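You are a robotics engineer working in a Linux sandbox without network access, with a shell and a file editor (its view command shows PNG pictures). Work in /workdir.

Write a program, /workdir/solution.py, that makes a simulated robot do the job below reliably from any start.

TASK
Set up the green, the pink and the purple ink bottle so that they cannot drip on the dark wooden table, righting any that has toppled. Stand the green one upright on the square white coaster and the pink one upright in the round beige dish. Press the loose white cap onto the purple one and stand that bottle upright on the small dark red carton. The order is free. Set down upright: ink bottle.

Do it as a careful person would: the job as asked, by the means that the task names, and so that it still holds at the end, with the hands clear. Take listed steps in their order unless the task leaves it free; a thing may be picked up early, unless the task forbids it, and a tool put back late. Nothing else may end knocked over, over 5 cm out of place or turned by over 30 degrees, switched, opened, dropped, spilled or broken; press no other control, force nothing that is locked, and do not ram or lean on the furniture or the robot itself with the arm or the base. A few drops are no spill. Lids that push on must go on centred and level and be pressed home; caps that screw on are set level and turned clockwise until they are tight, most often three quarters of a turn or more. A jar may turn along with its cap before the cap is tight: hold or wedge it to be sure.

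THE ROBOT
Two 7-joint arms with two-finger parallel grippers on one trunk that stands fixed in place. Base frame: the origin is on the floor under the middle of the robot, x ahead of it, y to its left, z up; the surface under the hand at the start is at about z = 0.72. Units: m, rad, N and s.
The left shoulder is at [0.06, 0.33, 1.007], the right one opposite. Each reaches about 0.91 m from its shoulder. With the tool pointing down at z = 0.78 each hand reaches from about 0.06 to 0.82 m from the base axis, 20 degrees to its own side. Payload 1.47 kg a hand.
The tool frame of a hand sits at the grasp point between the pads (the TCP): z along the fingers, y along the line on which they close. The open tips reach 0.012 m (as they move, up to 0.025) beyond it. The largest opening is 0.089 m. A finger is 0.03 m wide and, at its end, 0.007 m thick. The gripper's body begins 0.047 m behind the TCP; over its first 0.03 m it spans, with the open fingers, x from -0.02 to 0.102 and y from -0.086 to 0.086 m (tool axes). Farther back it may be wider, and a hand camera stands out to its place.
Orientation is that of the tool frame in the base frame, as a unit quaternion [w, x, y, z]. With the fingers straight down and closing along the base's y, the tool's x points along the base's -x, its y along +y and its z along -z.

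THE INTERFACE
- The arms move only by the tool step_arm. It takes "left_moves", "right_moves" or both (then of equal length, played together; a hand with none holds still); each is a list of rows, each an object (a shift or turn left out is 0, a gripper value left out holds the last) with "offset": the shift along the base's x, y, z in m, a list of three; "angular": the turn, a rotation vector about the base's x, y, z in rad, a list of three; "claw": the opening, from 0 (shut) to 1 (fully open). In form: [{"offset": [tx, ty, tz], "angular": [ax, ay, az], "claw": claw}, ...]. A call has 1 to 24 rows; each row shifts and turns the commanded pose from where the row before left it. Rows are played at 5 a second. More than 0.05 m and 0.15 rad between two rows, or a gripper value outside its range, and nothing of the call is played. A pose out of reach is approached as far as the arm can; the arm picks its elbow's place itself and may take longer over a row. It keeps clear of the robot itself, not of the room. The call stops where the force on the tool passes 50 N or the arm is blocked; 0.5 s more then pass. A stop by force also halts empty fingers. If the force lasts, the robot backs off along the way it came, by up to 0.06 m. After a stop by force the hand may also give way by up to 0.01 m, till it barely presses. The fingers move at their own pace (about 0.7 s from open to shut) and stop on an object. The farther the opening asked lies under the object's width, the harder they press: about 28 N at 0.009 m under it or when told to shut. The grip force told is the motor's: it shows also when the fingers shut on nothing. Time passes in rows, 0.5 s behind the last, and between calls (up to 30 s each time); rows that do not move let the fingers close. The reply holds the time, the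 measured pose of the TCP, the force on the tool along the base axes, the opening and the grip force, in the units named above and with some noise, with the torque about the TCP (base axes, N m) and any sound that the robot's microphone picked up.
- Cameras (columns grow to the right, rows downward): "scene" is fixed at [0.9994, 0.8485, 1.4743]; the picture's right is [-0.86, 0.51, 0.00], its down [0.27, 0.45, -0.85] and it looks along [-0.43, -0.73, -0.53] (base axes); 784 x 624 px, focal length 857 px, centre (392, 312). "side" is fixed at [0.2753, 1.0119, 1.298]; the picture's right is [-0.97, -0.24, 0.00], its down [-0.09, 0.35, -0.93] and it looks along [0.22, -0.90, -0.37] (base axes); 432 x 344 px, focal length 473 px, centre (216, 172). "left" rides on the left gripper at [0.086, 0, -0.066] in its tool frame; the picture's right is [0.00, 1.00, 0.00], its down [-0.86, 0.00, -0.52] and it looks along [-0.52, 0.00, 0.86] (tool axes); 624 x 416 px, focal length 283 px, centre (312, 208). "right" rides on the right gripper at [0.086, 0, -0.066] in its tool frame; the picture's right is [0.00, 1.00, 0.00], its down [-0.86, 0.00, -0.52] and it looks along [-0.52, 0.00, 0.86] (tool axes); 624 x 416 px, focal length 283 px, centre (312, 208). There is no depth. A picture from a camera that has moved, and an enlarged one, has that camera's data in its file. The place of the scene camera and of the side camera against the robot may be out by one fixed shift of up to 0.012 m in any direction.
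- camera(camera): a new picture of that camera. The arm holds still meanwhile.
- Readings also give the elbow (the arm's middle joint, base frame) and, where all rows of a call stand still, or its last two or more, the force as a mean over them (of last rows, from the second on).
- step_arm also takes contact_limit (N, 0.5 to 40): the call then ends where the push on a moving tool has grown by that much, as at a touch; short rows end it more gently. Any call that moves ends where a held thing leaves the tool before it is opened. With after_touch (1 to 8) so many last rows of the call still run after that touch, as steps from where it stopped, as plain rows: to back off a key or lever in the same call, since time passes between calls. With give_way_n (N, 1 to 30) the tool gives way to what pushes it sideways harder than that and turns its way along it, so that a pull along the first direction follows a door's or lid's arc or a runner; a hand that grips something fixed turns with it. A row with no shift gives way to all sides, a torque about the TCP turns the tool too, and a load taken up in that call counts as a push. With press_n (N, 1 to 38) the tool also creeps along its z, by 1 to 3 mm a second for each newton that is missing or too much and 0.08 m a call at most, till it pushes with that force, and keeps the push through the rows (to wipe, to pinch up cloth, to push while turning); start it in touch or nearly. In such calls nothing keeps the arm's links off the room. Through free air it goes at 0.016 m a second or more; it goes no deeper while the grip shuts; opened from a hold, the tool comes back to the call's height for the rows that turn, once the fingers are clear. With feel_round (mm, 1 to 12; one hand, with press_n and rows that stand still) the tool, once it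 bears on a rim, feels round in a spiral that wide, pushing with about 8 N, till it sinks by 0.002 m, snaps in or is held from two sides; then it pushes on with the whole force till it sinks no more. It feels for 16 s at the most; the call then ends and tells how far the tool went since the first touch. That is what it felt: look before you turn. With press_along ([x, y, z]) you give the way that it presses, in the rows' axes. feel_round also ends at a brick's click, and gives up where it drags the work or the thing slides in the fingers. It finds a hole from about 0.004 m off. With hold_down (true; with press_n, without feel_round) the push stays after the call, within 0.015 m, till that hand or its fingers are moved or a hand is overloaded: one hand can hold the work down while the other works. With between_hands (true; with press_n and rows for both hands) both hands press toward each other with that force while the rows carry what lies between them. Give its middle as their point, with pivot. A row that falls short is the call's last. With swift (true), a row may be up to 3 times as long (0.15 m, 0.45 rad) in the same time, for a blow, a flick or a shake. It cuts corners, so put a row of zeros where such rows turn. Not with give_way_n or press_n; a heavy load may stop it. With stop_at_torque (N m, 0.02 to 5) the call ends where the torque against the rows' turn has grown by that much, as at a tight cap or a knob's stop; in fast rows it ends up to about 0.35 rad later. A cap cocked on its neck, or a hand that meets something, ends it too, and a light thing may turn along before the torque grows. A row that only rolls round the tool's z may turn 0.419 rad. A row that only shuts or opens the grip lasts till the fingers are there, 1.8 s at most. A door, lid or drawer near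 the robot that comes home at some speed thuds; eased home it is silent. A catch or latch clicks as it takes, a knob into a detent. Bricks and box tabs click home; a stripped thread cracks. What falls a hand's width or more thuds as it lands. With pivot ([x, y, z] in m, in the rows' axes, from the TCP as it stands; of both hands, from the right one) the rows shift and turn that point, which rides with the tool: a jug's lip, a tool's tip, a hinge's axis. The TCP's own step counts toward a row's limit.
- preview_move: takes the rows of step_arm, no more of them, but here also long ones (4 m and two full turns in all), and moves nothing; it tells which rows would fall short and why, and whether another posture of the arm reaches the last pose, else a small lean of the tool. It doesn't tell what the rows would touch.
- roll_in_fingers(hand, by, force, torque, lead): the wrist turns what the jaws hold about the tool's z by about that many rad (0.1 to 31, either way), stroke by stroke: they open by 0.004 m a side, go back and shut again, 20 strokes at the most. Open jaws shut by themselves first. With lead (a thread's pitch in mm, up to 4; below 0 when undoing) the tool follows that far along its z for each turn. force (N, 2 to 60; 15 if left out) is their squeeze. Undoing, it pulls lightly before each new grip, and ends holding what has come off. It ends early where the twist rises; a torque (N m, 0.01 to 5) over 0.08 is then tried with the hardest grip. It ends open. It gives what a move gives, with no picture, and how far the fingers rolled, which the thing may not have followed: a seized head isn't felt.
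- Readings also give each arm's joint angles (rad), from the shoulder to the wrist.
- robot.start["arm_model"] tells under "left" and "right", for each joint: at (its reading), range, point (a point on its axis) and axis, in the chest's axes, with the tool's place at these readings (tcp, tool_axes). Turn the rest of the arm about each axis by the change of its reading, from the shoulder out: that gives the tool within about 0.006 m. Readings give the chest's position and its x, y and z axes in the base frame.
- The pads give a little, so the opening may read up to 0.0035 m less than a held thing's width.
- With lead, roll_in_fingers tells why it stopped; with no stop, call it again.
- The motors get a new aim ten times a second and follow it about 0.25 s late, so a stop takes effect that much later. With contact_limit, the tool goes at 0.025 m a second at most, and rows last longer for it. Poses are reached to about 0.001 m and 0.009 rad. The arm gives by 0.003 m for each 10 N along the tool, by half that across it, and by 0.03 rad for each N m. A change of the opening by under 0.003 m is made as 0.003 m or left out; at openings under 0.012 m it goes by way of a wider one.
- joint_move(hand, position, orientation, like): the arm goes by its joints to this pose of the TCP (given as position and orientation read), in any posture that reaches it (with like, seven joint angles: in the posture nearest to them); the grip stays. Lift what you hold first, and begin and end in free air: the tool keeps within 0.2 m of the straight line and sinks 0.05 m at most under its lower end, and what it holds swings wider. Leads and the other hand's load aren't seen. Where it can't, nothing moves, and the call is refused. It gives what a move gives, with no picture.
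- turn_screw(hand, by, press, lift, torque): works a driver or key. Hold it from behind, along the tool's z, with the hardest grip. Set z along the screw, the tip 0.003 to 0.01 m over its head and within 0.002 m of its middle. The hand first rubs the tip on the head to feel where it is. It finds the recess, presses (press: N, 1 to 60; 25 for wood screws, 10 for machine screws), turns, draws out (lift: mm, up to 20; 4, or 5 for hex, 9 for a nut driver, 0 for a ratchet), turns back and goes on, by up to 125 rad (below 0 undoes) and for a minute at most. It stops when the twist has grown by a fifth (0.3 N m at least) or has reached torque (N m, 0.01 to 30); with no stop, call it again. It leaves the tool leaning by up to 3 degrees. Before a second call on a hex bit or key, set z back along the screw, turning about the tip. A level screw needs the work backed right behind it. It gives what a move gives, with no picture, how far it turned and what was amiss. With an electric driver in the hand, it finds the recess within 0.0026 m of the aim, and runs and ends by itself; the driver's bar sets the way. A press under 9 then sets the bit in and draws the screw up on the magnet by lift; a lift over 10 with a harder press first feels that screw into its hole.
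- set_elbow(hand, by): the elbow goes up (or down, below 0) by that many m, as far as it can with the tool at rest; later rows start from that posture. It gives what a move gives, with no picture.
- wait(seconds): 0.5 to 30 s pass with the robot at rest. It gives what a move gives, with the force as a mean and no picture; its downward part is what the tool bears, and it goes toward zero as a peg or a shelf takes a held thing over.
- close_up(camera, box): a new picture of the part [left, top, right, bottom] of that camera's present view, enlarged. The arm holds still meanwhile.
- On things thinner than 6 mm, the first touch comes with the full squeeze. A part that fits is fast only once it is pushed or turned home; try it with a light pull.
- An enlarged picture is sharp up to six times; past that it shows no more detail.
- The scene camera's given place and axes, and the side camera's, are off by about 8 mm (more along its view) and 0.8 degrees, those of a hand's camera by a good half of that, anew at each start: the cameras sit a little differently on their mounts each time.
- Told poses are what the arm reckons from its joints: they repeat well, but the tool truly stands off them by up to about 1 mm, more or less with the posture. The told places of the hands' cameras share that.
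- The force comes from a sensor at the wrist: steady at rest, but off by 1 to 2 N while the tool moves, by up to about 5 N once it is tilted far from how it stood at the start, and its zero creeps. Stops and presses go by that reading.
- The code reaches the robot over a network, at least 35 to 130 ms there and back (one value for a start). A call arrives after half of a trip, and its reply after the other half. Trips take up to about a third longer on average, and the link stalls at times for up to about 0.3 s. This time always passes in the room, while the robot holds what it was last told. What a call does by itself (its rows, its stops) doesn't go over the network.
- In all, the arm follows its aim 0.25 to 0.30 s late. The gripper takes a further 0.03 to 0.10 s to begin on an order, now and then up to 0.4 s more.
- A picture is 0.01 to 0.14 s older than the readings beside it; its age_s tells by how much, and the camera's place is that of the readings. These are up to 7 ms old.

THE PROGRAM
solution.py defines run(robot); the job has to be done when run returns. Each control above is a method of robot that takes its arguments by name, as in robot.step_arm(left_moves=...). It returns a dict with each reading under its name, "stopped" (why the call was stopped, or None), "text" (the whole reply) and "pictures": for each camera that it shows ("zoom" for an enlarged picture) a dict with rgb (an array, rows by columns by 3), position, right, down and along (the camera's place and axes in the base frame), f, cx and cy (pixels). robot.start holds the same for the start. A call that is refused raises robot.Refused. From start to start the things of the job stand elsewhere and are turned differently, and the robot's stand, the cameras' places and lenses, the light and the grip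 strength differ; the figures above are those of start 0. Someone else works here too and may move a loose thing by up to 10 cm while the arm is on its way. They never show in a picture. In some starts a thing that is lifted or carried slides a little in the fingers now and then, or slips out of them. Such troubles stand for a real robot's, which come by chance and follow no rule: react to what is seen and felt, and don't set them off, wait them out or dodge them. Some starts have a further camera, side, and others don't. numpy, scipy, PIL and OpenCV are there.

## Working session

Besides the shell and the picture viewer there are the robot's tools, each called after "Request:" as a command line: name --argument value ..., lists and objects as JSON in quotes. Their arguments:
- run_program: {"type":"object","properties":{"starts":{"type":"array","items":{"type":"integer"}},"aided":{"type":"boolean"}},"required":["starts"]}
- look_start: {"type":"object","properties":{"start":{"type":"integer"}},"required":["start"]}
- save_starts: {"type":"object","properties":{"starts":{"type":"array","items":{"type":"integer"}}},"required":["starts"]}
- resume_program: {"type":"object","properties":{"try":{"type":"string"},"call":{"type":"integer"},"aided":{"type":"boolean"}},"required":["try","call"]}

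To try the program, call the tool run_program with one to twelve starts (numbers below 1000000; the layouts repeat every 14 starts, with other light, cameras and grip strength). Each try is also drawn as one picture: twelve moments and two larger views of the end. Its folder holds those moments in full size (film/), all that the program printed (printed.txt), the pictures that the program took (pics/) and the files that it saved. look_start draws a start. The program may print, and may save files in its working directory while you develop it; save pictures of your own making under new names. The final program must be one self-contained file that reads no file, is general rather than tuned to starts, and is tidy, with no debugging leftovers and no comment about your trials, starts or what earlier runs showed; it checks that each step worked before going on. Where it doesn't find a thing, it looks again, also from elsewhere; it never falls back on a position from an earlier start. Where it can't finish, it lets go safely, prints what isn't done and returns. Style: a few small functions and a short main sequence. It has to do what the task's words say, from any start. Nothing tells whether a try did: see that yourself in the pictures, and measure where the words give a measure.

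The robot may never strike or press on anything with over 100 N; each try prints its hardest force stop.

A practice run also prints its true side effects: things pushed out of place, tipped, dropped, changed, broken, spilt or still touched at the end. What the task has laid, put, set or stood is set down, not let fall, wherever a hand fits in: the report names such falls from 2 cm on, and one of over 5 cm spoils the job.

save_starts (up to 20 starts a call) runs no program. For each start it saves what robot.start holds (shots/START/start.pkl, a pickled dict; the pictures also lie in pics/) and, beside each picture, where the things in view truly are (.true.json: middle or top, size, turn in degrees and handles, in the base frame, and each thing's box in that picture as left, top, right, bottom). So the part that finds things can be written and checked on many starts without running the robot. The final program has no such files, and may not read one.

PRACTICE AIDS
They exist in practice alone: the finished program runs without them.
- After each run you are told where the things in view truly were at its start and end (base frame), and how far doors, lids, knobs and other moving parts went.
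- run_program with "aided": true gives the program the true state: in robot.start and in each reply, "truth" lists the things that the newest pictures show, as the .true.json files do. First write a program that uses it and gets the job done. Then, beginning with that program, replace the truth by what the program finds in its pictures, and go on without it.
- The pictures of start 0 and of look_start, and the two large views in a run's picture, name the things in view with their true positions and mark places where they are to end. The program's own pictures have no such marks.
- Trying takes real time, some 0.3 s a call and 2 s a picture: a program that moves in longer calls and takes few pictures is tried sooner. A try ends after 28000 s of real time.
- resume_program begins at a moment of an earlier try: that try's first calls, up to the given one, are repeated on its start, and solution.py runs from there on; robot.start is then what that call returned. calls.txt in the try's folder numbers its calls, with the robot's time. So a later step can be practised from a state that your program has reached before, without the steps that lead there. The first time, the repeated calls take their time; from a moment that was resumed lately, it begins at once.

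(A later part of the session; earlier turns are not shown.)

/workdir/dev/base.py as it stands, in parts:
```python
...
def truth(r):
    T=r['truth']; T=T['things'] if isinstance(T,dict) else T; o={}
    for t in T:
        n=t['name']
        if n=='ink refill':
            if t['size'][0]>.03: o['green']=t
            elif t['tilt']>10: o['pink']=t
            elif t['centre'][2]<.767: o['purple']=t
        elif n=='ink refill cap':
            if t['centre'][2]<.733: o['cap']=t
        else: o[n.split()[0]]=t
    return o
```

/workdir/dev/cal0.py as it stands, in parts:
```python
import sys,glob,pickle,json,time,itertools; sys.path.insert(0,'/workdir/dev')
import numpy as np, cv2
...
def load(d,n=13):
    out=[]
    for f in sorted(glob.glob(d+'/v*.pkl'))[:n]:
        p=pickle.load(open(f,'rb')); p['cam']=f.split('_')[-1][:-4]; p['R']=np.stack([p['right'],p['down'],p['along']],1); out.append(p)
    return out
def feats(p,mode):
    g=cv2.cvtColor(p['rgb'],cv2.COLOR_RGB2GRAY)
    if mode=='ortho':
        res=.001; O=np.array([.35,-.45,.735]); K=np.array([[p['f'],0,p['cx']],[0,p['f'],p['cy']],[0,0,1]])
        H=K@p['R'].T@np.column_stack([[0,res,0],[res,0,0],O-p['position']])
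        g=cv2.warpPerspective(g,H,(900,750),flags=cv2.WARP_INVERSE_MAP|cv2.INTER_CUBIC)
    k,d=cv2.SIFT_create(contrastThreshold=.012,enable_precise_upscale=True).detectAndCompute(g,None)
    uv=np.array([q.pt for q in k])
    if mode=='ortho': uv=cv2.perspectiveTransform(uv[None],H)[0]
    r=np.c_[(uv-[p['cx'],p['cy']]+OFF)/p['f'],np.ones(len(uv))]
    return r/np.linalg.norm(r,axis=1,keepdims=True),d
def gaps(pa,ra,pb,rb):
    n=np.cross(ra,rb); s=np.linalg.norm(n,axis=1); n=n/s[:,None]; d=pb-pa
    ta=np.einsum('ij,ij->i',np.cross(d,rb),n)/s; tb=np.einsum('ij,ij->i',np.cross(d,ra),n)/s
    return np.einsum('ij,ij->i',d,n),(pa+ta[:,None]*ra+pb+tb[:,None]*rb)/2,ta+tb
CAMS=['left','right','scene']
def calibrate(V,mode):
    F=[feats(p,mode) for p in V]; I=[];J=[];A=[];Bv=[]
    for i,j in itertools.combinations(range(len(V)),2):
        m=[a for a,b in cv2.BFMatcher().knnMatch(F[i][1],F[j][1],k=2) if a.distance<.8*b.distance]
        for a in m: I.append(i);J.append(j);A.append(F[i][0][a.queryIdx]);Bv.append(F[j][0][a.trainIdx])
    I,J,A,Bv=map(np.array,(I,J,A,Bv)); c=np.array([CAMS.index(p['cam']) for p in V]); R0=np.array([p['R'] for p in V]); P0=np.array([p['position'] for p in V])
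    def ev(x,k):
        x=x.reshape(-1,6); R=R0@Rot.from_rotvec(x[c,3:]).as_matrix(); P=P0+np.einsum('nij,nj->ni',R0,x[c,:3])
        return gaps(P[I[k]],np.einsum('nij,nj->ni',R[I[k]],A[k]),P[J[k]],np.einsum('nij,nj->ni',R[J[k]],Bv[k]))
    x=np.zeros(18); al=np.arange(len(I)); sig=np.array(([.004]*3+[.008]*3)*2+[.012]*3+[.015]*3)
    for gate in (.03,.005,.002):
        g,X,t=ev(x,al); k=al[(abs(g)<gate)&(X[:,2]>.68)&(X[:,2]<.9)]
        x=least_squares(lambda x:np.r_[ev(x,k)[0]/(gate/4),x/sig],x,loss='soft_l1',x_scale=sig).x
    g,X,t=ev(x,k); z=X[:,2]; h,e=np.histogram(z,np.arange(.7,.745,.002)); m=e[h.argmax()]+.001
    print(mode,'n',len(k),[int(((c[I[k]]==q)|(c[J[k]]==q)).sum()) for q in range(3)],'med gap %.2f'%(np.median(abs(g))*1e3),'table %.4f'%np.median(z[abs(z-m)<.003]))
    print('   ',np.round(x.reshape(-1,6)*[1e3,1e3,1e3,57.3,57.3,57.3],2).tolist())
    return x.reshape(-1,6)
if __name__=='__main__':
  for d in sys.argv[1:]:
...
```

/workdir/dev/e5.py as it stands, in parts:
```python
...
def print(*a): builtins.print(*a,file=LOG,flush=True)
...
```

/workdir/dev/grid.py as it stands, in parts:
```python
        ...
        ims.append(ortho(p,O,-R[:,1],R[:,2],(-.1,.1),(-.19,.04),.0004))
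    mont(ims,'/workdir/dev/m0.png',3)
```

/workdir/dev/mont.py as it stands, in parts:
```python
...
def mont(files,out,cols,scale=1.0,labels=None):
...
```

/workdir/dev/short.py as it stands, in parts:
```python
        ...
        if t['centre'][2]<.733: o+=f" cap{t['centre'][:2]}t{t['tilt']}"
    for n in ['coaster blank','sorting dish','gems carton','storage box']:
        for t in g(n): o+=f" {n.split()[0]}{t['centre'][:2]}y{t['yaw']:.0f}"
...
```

```bash
cd /workdir; cat > dev/col0.py <<'E'
import sys; sys.path.insert(0,'/workdir/dev')
import cal0; from cal0 import *
cal0.OFF=.5
import os,io,contextlib
def views(d):
    c=d+'/cal.pkl'
    if os.path.exists(c): return pickle.load(open(c,'rb'))
    V=load(d,13 if '005' in d else 11); x=calibrate(V,'ortho')
    for p in V:
        k=x[CAMS.index(p['cam'])]; p['P']=p['position']+p['R']@k[:3]; p['R']=p['R']@Rot.from_rotvec(k[3:]).as_matrix()
    pickle.dump(V,open(c,'wb')); return V
def proj(p,X):
    d=(X-p['P'])@p['R']; return d[...,:2]/d[...,2:]*p['f']+[p['cx']-.5,p['cy']-.5]
def true(d):
    T=json.load(open(d+'/truth.json')); o={}; Z=np.array([0,0,1.])
    caps=[np.array(t['centre']) for t in T if t['name']=='ink refill cap']
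    for t in T:
        c=np.array(t['centre']); n=t['name']
        if n=='ink refill':
            if t['size'][0]>.03: o['green']=(c-.04*Z,Z)
            elif t['tilt']>10:
                y=np.radians(t['yaw']); a=np.array([-np.sin(y),np.cos(y),0]); a*=np.sign(a[0]); tl=np.radians(t['tilt']); a=a*np.sin(tl)+Z*np.cos(tl); o['pink']=(c-.045*a,a)
            elif c[2]<.767: o['purple']=(c-.045*Z,Z)
            else: o['navy']=(c-.045*Z,Z)
        elif n=='ink refill cap':
            if c[2]<.733: o['cap']=(c-.011*Z,Z)
        elif n in('coaster blank','gems carton','sorting dish','rubber stamp','storage box','packing tape'):
            o[{'coaster blank':'coaster','gems carton':'carton','sorting dish':'dish','rubber stamp':'stamp','storage box':'box','packing tape':'tape'}[n]]=(c-Z*t['size'][2]/2,np.radians(t['yaw']),t['size'])
    return o
RUNS=sorted(glob.glob('/workdir/runs/00[56]_start*/truth.json')); RUNS=[os.path.dirname(r) for r in RUNS]
def ring(p,a,h,r):
    u=np.cross(a,[.1,1,.3]);u/=np.linalg.norm(u);v=np.cross(a,u);t=np.linspace(0,2*np.pi,20,endpoint=False)[:,None]
    return p+h*a+r*(np.cos(t)*u+np.sin(t)*v)
def bottle(col,r,H,cap):
    S=[(0,r,.009,r,col),(.009,r,.23*H,r,'white'),(.23*H,r,.31*H,r,col),(.31*H,r,H-.0152,r,'white'),(H-.0152,r,H-.0072,r,col),(H-.0072,r,H,.0055,col)]
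    return S+([(H,.0075,H+.0135,.0075,'white'),(H+.0135,.0075,H+.022,.0023,'white')] if cap else [])
SH={'green':bottle('green',.0155,.08,1),'pink':bottle('pink',.0135,.09,1),'purple':bottle('purple',.0135,.09,0),'cap':[(0,.0075,.0135,.0075,'cap'),(.0135,.0075,.022,.0023,'cap')],'navy':bottle('navy',.0135,.09,1)}
LAB=['none','table','green','pink','purple','white','cap','coaster','dish','carton','stamp','box','tape','navy']
def labels(p,T):
    parts=[];Z=np.array([0,0,1.])
    for n,t in T.items():
        if n in SH:
            for h0,r0,h1,r1,c in SH[n]: parts.append((np.r_[ring(*t,h0,r0),ring(*t,h1,r1)],c,0))
        elif n=='dish': parts.append((np.r_[ring(t[0],Z,0,.034),ring(t[0],Z,.036,.047)],n,0))
        elif n=='tape': parts.append((np.r_[ring(t[0],Z,0,.056),ring(t[0],Z,.048,.056)],n,0))
        else:
            c=np.array([[i,j,k] for i in(-.5,.5) for j in(-.5,.5) for k in(0,1)])*t[2]
            if n=='box': c[::2,:2]*=.8
            parts.append((t[0]+Rot.from_euler('z',t[1]).apply(c),n,{'coaster':1,'stamp':.03}.get(n,0)))
    L=np.zeros(p['rgb'].shape[:2],np.uint8)
    o=T['green'][0]*[1,1,0]+[0,0,.72]
    tb=o+np.array([[-.195,-.35,0],[-.195,.22,0],[.05,.22,0],[.05,.035,0],[.19,.035,0],[.19,-.24,0],[.13,-.24,0],[.13,-.35,0]])
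    def fill(X,c,hull=True):
        if (((X-p['P'])@p['R'])[:,2]<.02).any(): return
        uv=np.round(proj(p,X)*16).astype(np.int32); cv2.fillPoly(L,[cv2.convexHull(uv) if hull else uv],c,8,4)
    fill(tb,1,False)
    for X,c,b in sorted(parts,key=lambda q:-np.linalg.norm(q[0].mean(0)-p['P'])-q[2]): fill(X,LAB.index(c))
    if p['cam']!='scene':
        L[255:]=0
    return L
if __name__=='__main__':
    from mont import mont
    for d in RUNS: views(d)
    V=views(RUNS[8]); T=true(RUNS[8]); ims=[]
    for p in V[2:11]:
        L=labels(p,T); im=p['rgb'][:,:,::-1].copy(); e=(L!=np.roll(L,1,0))|(L!=np.roll(L,1,1)); im[e]=(0,255,255); ims.append(im[-416:,:624])
    mont(ims,'/workdir/dev/m0.png',3,.85)
E
python3 dev/col0.py | grep table
```

```text
ortho n 3650 [2834, 2175, 568] med gap 0.36 table 0.7208
ortho n 4116 [3359, 2463, 696] med gap 0.58 table 0.7186
ortho n 3744 [3011, 2457, 473] med gap 0.30 table 0.7212
ortho n 2746 [2163, 1805, 378] med gap 0.49 table 0.7210
ortho n 2639 [2079, 1490, 669] med gap 0.47 table 0.7205
ortho n 2700 [2208, 1403, 661] med gap 0.50 table 0.7216
ortho n 2010 [1265, 1372, 469] med gap 0.66 table 0.7236
ortho n 2647 [2182, 1395, 551] med gap 0.49 table 0.7205
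ortho n 2818 [2358, 1432, 513] med gap 0.70 table 0.7186
ortho n 1981 [1499, 1174, 358] med gap 0.54 table 0.7186
ortho n 1959 [1277, 1260, 425] med gap 0.53 table 0.7224
ortho n 2314 [1637, 1552, 282] med gap 0.38 table 0.7210
ortho n 2524 [2111, 1296, 388] med gap 0.55 table 0.7228
ortho n 2175 [1672, 1018, 478] med gap 0.58 table 0.7208
ortho n 2343 [1806, 1334, 543] med gap 0.56 table 0.7213
```

View /workdir/dev/m0.png

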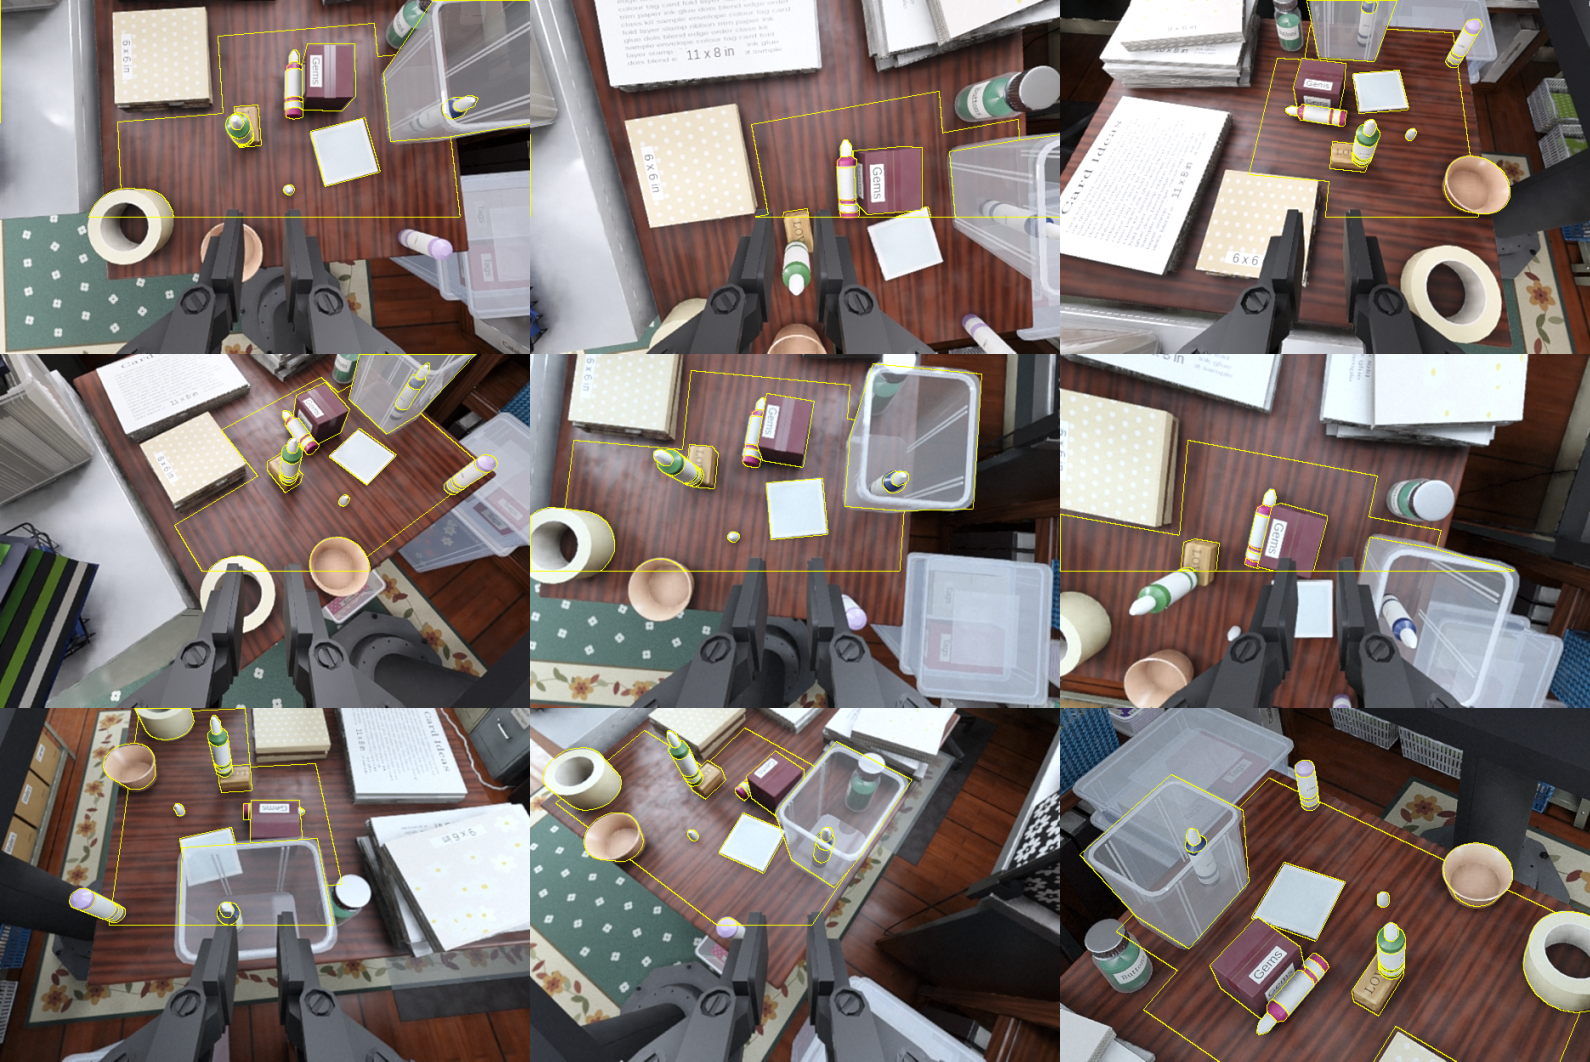

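```bash
cd /workdir; cat > dev/cal1.py <<'E'
import sys; sys.path.insert(0,'/workdir/dev')
import cal0; from cal0 import *
cal0.OFF=.5
from col0 import RUNS
import os
def matches(d):
    V=load(d,13 if '005' in d else 11); c=d+'/match.pkl'
    if os.path.exists(c): return V,pickle.load(open(c,'rb'))
    F=[feats(p,'ortho') for p in V]; I=[];J=[];A=[];Bv=[]
    for i,j in itertools.combinations(range(len(V)),2):
        for a in [a for a,b in cv2.BFMatcher().knnMatch(F[i][1],F[j][1],k=2) if a.distance<.8*b.distance]: I.append(i);J.append(j);A.append(F[i][0][a.queryIdx]);Bv.append(F[j][0][a.trainIdx])
    M=tuple(map(np.array,(I,J,A,Bv))); pickle.dump(M,open(c,'wb')); return V,M
def cal(V,M,lens,perview=0):
    I,J,A,Bv=M; c=np.array([CAMS.index(p['cam']) for p in V]); R0=np.array([p['R'] for p in V]); P0=np.array([p['position'] for p in V])
    def ray(r,x):
        u=r[:,:2]/r[:,2:]; u=u*(1+x[:,6:7]+x[:,7:8]*(u*u).sum(1,keepdims=True))+x[:,8:10]; r=np.c_[u,np.ones(len(u))]; return r/np.linalg.norm(r,axis=1,keepdims=True)
    def ev(x,k):
        y=x[30:].reshape(-1,6) if perview else np.zeros((len(V),6)); x=x[:30].reshape(-1,10); R=R0@Rot.from_rotvec(x[c,3:6]+y[:,3:]).as_matrix(); P=P0+np.einsum('nij,nj->ni',R0,x[c,:3])+y[:,:3]
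        return gaps(P[I[k]],np.einsum('nij,nj->ni',R[I[k]],ray(A[k],x[c[I[k]]])),P[J[k]],np.einsum('nij,nj->ni',R[J[k]],ray(Bv[k],x[c[J[k]]])))
    sig=np.array(([.004]*3+[.008]*3+lens)*2+[.012]*3+[.015]*3+lens+([.0002]*3+[.0004]*3)*len(V)*perview);x=0*sig; al=np.arange(len(I))
    for gate in (.03,.005,.002):
        g,X,t=ev(x,al); k=al[(abs(g)<gate)&(X[:,2]>.68)&(X[:,2]<.9)]
        x=least_squares(lambda x:np.r_[ev(x,k)[0]/(gate/4),x/sig],x,loss='soft_l1',x_scale=sig,ftol=1e-5).x
    g,X,t=ev(x,k); z=X[:,2]; h,e=np.histogram(z,np.arange(.7,.745,.002)); m=e[h.argmax()]+.001
    y=x[:30].reshape(-1,10)
    print('  gap %.2f'%(np.median(abs(g))*1e3),'table %.4f'%np.median(z[abs(z-m)<.003]),np.round(y[:,6:]*100,1).tolist())
    return x
if __name__=='__main__':
  for d in [RUNS[i] for i in (1,6,8,9,12)]:
    V,M=matches(d); print(d)
    e=1e-7
    for lens,pv in (([e,e,e,e],0),([.02,.02,e,e],0),([.02,.02,.01,.01],0),([e,e,e,e],1),([.02,.02,.01,.01],1)): cal(V,M,lens,pv)
E
python3 dev/cal1.py
```

```text
/workdir/runs/005_start29
  gap 0.58 table 0.7186 [[0.0, -0.0, -0.0, -0.0], [0.0, 0.0, 0.0, 0.0], [0.0, -0.0, 0.0, 0.0]]
  gap 0.60 table 0.7184 [[0.6, -0.0, -0.0, -0.0], [0.7, 0.3, 0.0, 0.0], [0.5, -0.9, 0.0, -0.0]]
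  gap 0.58 table 0.7189 [[1.1, 0.0, -0.4, -1.0], [1.9, 0.1, 1.1, -0.3], [1.7, -1.7, -0.5, -2.1]]
  gap 0.26 table 0.7199 [[-0.0, -0.0, 0.0, 0.0], [0.0, -0.0, 0.0, -0.0], [0.0, -0.0, -0.0, 0.0]]
  gap 0.27 table 0.7197 [[0.2, -0.1, 0.2, 0.1], [0.4, -0.1, 0.1, -0.0], [0.2, -0.7, -0.4, 0.1]]
/workdir/runs/006_start34
  gap 0.66 table 0.7236 [[-0.0, -0.0, 0.0, 0.0], [0.0, 0.0, -0.0, -0.0], [0.0, -0.0, 0.0, 0.0]]
  gap 0.66 table 0.7236 [[-0.9, -0.1, 0.0, 0.0], [0.1, -0.1, -0.0, -0.0], [-0.2, -1.1, -0.0, 0.0]]
  gap 0.62 table 0.7233 [[-0.9, -0.1, 0.9, 0.5], [-0.1, -0.1, -0.5, -0.2], [-0.2, -0.9, -0.1, 0.2]]
  gap 0.50 table 0.7217 [[-0.0, -0.0, 0.0, -0.0], [-0.0, -0.0, -0.0, 0.0], [0.0, -0.0, 0.0, 0.0]]
  gap 0.50 table 0.7216 [[-0.1, -0.4, 0.8, 0.1], [-0.2, -0.2, -0.1, 0.1], [0.8, 0.5, -0.2, 0.2]]
/workdir/runs/006_start36
  gap 0.70 table 0.7186 [[0.0, -0.0, -0.0, -0.0], [-0.0, -0.0, 0.0, -0.0], [0.0, 0.0, 0.0, 0.0]]
  gap 0.66 table 0.7191 [[1.2, -0.8, -0.0, -0.0], [-0.6, -0.3, 0.0, -0.0], [1.0, 3.1, 0.0, 0.0]]
  gap 0.62 table 0.7194 [[1.1, -0.6, -0.1, -0.3], [-0.3, -0.1, 0.7, -1.6], [2.3, 1.2, 0.0, -0.6]]
  gap 0.36 table 0.7194 [[0.0, -0.0, -0.0, -0.0], [0.0, -0.0, 0.0, -0.0], [0.0, 0.0, -0.0, 0.0]]
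  gap 0.35 table 0.7188 [[0.2, -0.1, -0.2, -0.3], [0.2, -0.1, 0.2, -0.2], [0.8, 0.5, -0.4, -0.0]]
/workdir/runs/006_start37
  gap 0.54 table 0.7186 [[0.0, -0.0, -0.0, -0.0], [0.0, 0.0, 0.0, -0.0], [0.0, -0.0, 0.0, 0.0]]
  gap 0.47 table 0.7192 [[1.7, -0.8, -0.0, -0.0], [0.5, -0.1, 0.0, -0.0], [-0.2, -1.4, 0.0, -0.0]]
  gap 0.44 table 0.7202 [[1.2, -0.4, -0.4, -0.8], [0.6, 0.1, 0.1, -1.5], [0.1, -1.7, 0.1, -0.8]]
  gap 0.30 table 0.7199 [[0.0, -0.0, -0.0, -0.0], [0.0, -0.0, -0.0, -0.0], [0.0, -0.0, -0.0, 0.0]]
  gap 0.30 table 0.7197 [[0.4, -0.2, -0.1, -0.2], [0.2, -0.2, -0.1, -0.1], [0.1, -0.4, -0.2, -0.0]]
/workdir/runs/006_start41
  gap 0.55 table 0.7228 [[0.0, 0.0, 0.0, -0.0], [0.0, -0.0, -0.0, -0.0], [0.0, 0.0, 0.0, 0.0]]
  gap 0.55 table 0.7233 [[-0.1, -0.4, 0.0, -0.0], [0.9, -1.1, -0.0, -0.0], [0.4, 1.2, 0.0, -0.0]]
  gap 0.51 table 0.7232 [[-0.0, -0.4, 0.1, -0.1], [0.7, -0.6, -0.7, -2.1], [0.3, 1.0, -0.0, -0.4]]
  gap 0.33 table 0.7202 [[-0.0, -0.0, 0.0, -0.0], [0.0, -0.0, -0.0, 0.0], [0.0, 0.0, 0.0, 0.0]]
  gap 0.33 table 0.7196 [[-0.3, -0.0, -0.1, -0.1], [0.5, -0.2, -0.1, 0.0], [0.3, 0.1, 0.1, 0.1]]
```

```bash
cd /workdir; cat > dev/col1.py <<'E'
import sys; sys.path.insert(0,'/workdir/dev')
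from col0 import *
def white(rgb):
    px=rgb[::3,::3].reshape(-1,3).astype(np.float32)+1; lum=px.min(1)
    ok=(px.max(1)<250)&(px.max(1)/lum<1.35); px=px[ok]; lum=lum[ok]; px=px[lum>np.percentile(lum,75)]
    return np.median(px,0)
if __name__=='__main__':
  D=[]
  for d in RUNS:
    V=views(d);T=true(d); o=d[-7:]
    for i,p in enumerate(V[2:]):
        L=labels(p,T); k=np.ones((3,3),np.uint8); ok=(cv2.erode(L,k)==cv2.dilate(L,k))
        rgb=cv2.GaussianBlur(p['rgb'],(0,0),.7); w=white(rgb); tb=np.median(rgb[L==1],0)+1; lab=np.median(rgb[(L==5)&ok],0)+1 if ((L==5)&ok).any() else w*np.nan
        if i in(0,2,5,7,len(V)-3): o+=' | '+p['cam'][:2]+' w%3d %3d %3d'%(w[1],100*np.log(w[0]/w[1]),100*np.log(w[2]/w[1]))+' t%3d %3d %3d'%(tb[1],100*np.log(tb[0]/tb[1]),100*np.log(tb[2]/tb[1]))
        for c in range(1,len(LAB)):
            px=rgb[(L==c)&ok]
            if len(px): px=px[np.random.choice(len(px),min(len(px),300),replace=False)]; D.append((d,i,p['cam'],c,px,w,tb))
    print(o)
  pickle.dump(D,open('/workdir/dev/coldata.pkl','wb'))
  from mont import mont
  cols=[(0,0,0),(30,60,140),(0,200,0),(255,0,255),(255,120,160),(255,255,255),(200,200,120),(255,255,0),(120,180,255),(0,0,255),(0,220,220),(110,110,110),(150,255,200),(255,0,0)]
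  ims=[np.zeros((600,780,3),np.uint8) for _ in range(2)]
  idx=np.random.permutation(len(D))
  for rep in range(3):
   for j in idx:
    d,i,cam,c,px,w,tb=D[j]; q=np.log((px[rep*20:rep*20+20]+8.)/(w+8)); a=q[:,0]-q[:,1]; b=q[:,2]-q[:,1]; l=q.mean(1)
    for im,(u,v) in zip(ims,((a*400+250,300-b*400),(a*400+250,80-l*220))):
        k=(u>0)&(u<780)&(v>0)&(v<600); im[v[k].astype(int),u[k].astype(int)]=cols[c]
  for im in ims:
    for t in np.arange(-.6,1.3,.2): cv2.putText(im,'%.1f'%t,(int(t*400+240),595),0,.4,(255,255,255))
  for t in np.arange(-.6,.8,.2): cv2.putText(ims[0],'%.1f'%t,(0,int(304-t*400)),0,.4,(255,255,255))
  for t in np.arange(-2.2,.3,.2): cv2.putText(ims[1],'%.1f'%t,(0,int(84-t*220)),0,.4,(255,255,255))
  for c in range(1,len(LAB)): cv2.putText(ims[0],LAB[c],(40,15*c),0,.45,cols[c])
  mont([cv2.dilate(i,np.ones((2,2))) for i in ims],'/workdir/dev/m0.png',2)
E
python3 dev/col1.py
```

```text
start28 | le w217   1   1 t100  36  -8 | le w213   2   0 t 65  48 -13 | ri w174  -1   6 t 79  34  -3 | ri w219   0   3 t 58  37  -5 | sc w211   2   0 t 66  48 -14
start29 | le w202   3  -1 t 93  35  -8 | le w228   3  -4 t 68  49 -17 | ri w194   3   0 t 86  37  -9 | ri w217   4  -1 t 60  43 -12 | sc w209   4   0 t 57  51 -15
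start30 | le w205   1   2 t 94  33  -5 | le w221   1   1 t 63  48 -13 | ri w203  -1   2 t 96  31  -6 | ri w210   0  -1 t 79  32  -9 | sc w211   2   0 t 74  44 -12
start31 | le w205   0   0 t105  28  -3 | le w234  -1  -3 t 78  39 -12 | ri w201   1   0 t108  30  -6 | ri w200   3   0 t 97  31 -10 | sc w216   4  -6 t 65  50 -18
start32 | le w214   0   1 t103  32  -3 | le w214  -1   4 t 88  39  -8 | ri w191  -2   6 t 95  29  -3 | ri w225  -2   4 t 81  28  -5 | sc w188  -1   0 t 40  51 -16
start33 | le w212   3  -5 t 90  36  -8 | le w223   3  -1 t 51  58 -19 | ri w231   0  -3 t 92  29  -7 | ri w207   0  -1 t124  21  -2 | sc w209   0   1 t 77  45 -15
start34 | le w213   0   0 t 98  32  -7 | le w230   2   0 t 62  51 -13 | ri w239   2   0 t 74  41 -11 | ri w200   4  -4 t 84  29  -7 | sc w192  -1  -3 t 54  44 -13
start35 | le w225   1  -2 t104  34  -8 | le w230   1   0 t 53  59 -18 | ri w219   3   6 t 71  40  -5 | ri w192   5   3 t122  27   0 | sc w218   3  -2 t 78  52 -24
start36 | le w217   1  -2 t 91  30  -4 | le w230   1  -6 t 61  53 -14 | ri w229  -2  -2 t 88  28  -3 | ri w192  -1   0 t112  21   0 | sc w194  -4   3 t 60  44 -14
start37 | le w193  -3   1 t 80  25  -2 | le w203  -3   3 t 43  45  -9 | ri w220   5  -3 t 64  41 -11 | ri w187   3   0 t 90  32  -6 | sc w207  -4   5 t 50  44 -10
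start39 | le w219  -7   2 t 95  24  -6 | le w222  -7   3 t 51  43 -14 | ri w230  -1   1 t 66  36 -11 | ri w202   0   0 t102  25  -5 | sc w223  -3  -2 t 73  41 -16
start40 | le w172  -1  -1 t 67  30  -7 | le w203  -3   2 t 48  51 -18 | ri w231   2   0 t 71  41 -11 | ri w192   4   1 t101  29  -6 | sc w206   0   0 t 52  52 -21
start41 | le w216   2  -8 t 86  34  -9 | le w232   3   0 t 56  56 -19 | ri w231   4  -2 t 84  41 -15 | ri w189   5   0 t 93  33 -10 | sc w204   0   0 t 67  51 -19
start43 | le w219   0   1 t106  31  -2 | le w229   0   2 t 54  55 -13 | ri w221   3  -1 t 73  38  -7 | ri w199   3  -2 t119  27  -2 | sc w207  -9   1 t 73  28  -2
start45 | le w207   0   0 t 88  26  -3 | le w215   0   0 t 56  50 -13 | ri w210   2  -2 t 75  34  -4 | ri w183   0   4 t 92  24   1 | sc w217  -3  -1 t 63  45 -10
```

View /workdir/dev/m0.png

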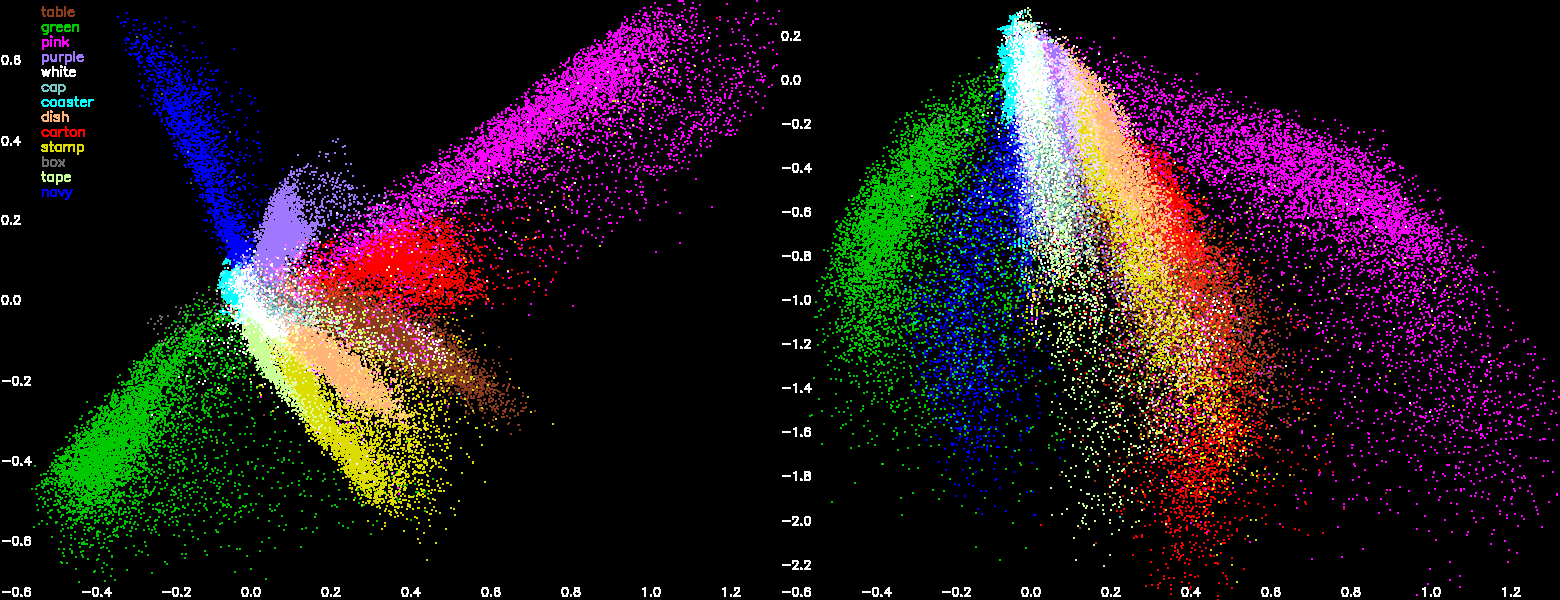

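```bash
cd /workdir; ls; ls dev runs; cat dev/base.py; cat dev/cal1.py
```

```text
dev
pics
runs
shots
solution.py
start0
dev:
base.py
cal0.py
cal1.py
col0.py
col1.py
coldata.pkl
e1.py
e2.py
e3.py
e4.py
e5.py
grid.py
m0.png
m1.png
m2.png
mont.py
short.py
truth.py

runs:
002_start0
003_start0
004_start0
004_start6
004_start8
005_start28
005_start29
005_start30
005_start31
005_start32
006_start33
006_start34
006_start35
006_start36
006_start37
006_start39
006_start40
006_start41
006_start43
006_start45
import os, pickle, time
import numpy as np, cv2
from scipy.spatial.transform import Rotation as Rot
def pose(r,h):
    w,x,y,z=r[h+'_orientation']; return np.array(r[h+'_position']),Rot.from_quat([x,y,z,w]).as_matrix()
def quat(R):
    x,y,z,w=Rot.from_matrix(R).as_quat(); return [w,x,y,z]
def tool(yaw,lean,side=1):
    "yaw: heading of lean (deg); side=1 camera forward/top"
    R=Rot.from_euler('ZY',[yaw,-lean],degrees=True).as_matrix()
    return R@np.diag([side,-side,-1.])
class B:
    def __init__(s,robot): s.r=robot; s.last=robot.start; s.n=0
    def do(s,name,**k):
        t=time.time(); r=getattr(s.r,name)(**k); s.dt=time.time()-t
        if 'left_position' in r: s.last=r
        return r
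    def move(s,h,p,R=None,claw=None,step=.04,**k):
        p0,R0=pose(s.last,h); R=R0 if R is None else R
        d=np.array(p)-p0; w=Rot.from_matrix(R@R0.T).as_rotvec()
        n=int(max(1,np.ceil(np.linalg.norm(d)/step),np.ceil(np.linalg.norm(w)/.14)))
        row={'offset':(d/n).tolist(),'angular':(w/n).tolist()}
        if claw is not None: row['claw']=claw
        while n>0:
            r=s.do('step_arm',**{h+'_moves':[row]*min(n,24)},**k); n-=24
            if r['stopped']: break
        p1,R1=pose(r,h)
        print('move',h,np.round(p,3),'err',np.round((p1-p)*1000,1),round(np.degrees(Rot.from_matrix(R@R1.T).magnitude()),1),r['stopped'],'q',r[h+'_joint angles'],'F',r[h+'_ft_force'],'w',r[h+'_gripper_width'],'t',r['clock'],'dt %.1f'%s.dt,list(r['pictures']))
        return r
    def jmove(s,h,p,R,like=None):
        k={} if like is None else {'like':like}
        try: r=s.do('joint_move',hand=h,position=list(map(float,p)),orientation=quat(R),**k)
        except s.r.Refused as e: print('refused',e); return None
        p1,R1=pose(r,h)
        print('jmove',h,np.round(p,3),'err',np.round((p1-p)*1000,1),r['stopped'],'q',r[h+'_joint angles'],'t',r['clock'],'dt %.1f'%s.dt); return r
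    def claw(s,h,w):
        r=s.do('step_arm',**{h+'_moves':[{'claw':float(w/.089)}]})
        print('claw',h,w,'->',r[h+'_gripper_width'],r[h+'_grip_force'],r['stopped']); return r
    def keep(s,p,tag):
        s.n+=1; p=dict(p); p['read']={k:v for k,v in s.last.items() if k not in('pictures','text')}
        pickle.dump(p,open(f'v{s.n:03d}_{tag}.pkl','wb')); return p
    def pic(s,c,tag=''):
        r=s.do('camera',camera=c); print('pic',c,'dt %.1f'%s.dt); return s.keep(r['pictures'][c],c+tag)
    def zoom(s,c,box,tag=''):
        r=s.do('close_up',camera=c,box=[int(b) for b in box]); p=r['pictures']['zoom']; print('zoom',box,p['rgb'].shape,p['f'],p['cx'],p['cy'],'dt %.1f'%s.dt); return s.keep(p,'zoom'+c+tag)
    def zoomat(s,c,pic,P,rad,tag=''):
        d=np.array(P)-pic['position']; z=d@pic['along']; u=pic['cx']+pic['f']*d@pic['right']/z; v=pic['cy']+pic['f']*d@pic['down']/z; k=rad*pic['f']/z
        H,W=pic['rgb'].shape[:2]
        return s.zoom(c,[max(0,u-k),max(0,v-k),min(W,u+k),min(H,v+k)],tag)
def truth(r):
    T=r['truth']; T=T['things'] if isinstance(T,dict) else T; o={}
    for t in T:
        n=t['name']
        if n=='ink refill':
            if t['size'][0]>.03: o['green']=t
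            elif t['tilt']>10: o['pink']=t
            elif t['centre'][2]<.767: o['purple']=t
        elif n=='ink refill cap':
            if t['centre'][2]<.733: o['cap']=t
        else: o[n.split()[0]]=t
    return o
import sys; sys.path.insert(0,'/workdir/dev')
import cal0; from cal0 import *
cal0.OFF=.5
from col0 import RUNS
import os
def matches(d):
    V=load(d,13 if '005' in d else 11); c=d+'/match.pkl'
    if os.path.exists(c): return V,pickle.load(open(c,'rb'))
    F=[feats(p,'ortho') for p in V]; I=[];J=[];A=[];Bv=[]
    for i,j in itertools.combinations(range(len(V)),2):
        for a in [a for a,b in cv2.BFMatcher().knnMatch(F[i][1],F[j][1],k=2) if a.distance<.8*b.distance]: I.append(i);J.append(j);A.append(F[i][0][a.queryIdx]);Bv.append(F[j][0][a.trainIdx])
    M=tuple(map(np.array,(I,J,A,Bv))); pickle.dump(M,open(c,'wb')); return V,M
def cal(V,M,lens,perview=0):
    I,J,A,Bv=M; c=np.array([CAMS.index(p['cam']) for p in V]); R0=np.array([p['R'] for p in V]); P0=np.array([p['position'] for p in V])
    def ray(r,x):
        u=r[:,:2]/r[:,2:]; u=u*(1+x[:,6:7]+x[:,7:8]*(u*u).sum(1,keepdims=True))+x[:,8:10]; r=np.c_[u,np.ones(len(u))]; return r/np.linalg.norm(r,axis=1,keepdims=True)
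    def ev(x,k):
        y=x[30:].reshape(-1,6) if perview else np.zeros((len(V),6)); x=x[:30].reshape(-1,10); R=R0@Rot.from_rotvec(x[c,3:6]+y[:,3:]).as_matrix(); P=P0+np.einsum('nij,nj->ni',R0,x[c,:3])+y[:,:3]
        return gaps(P[I[k]],np.einsum('nij,nj->ni',R[I[k]],ray(A[k],x[c[I[k]]])),P[J[k]],np.einsum('nij,nj->ni',R[J[k]],ray(Bv[k],x[c[J[k]]])))
    sig=np.array(([.004]*3+[.008]*3+lens)*2+[.012]*3+[.015]*3+lens+([.0002]*3+[.0004]*3)*len(V)*perview);x=0*sig; al=np.arange(len(I))
    for gate in (.03,.005,.002):
        g,X,t=ev(x,al); k=al[(abs(g)<gate)&(X[:,2]>.68)&(X[:,2]<.9)]
        x=least_squares(lambda x:np.r_[ev(x,k)[0]/(gate/4),x/sig],x,loss='soft_l1',x_scale=sig,ftol=1e-5).x
    g,X,t=ev(x,k); z=X[:,2]; h,e=np.histogram(z,np.arange(.7,.745,.002)); m=e[h.argmax()]+.001
    y=x[:30].reshape(-1,10)
    print('  gap %.2f'%(np.median(abs(g))*1e3),'table %.4f'%np.median(z[abs(z-m)<.003]),np.round(y[:,6:]*100,1).tolist())
    return x
if __name__=='__main__':
  for d in [RUNS[i] for i in (1,6,8,9,12)]:
    V,M=matches(d); print(d)
    e=1e-7
    for lens,pv in (([e,e,e,e],0),([.02,.02,e,e],0),([.02,.02,.01,.01],0),([e,e,e,e],1),([.02,.02,.01,.01],1)): cal(V,M,lens,pv)
```

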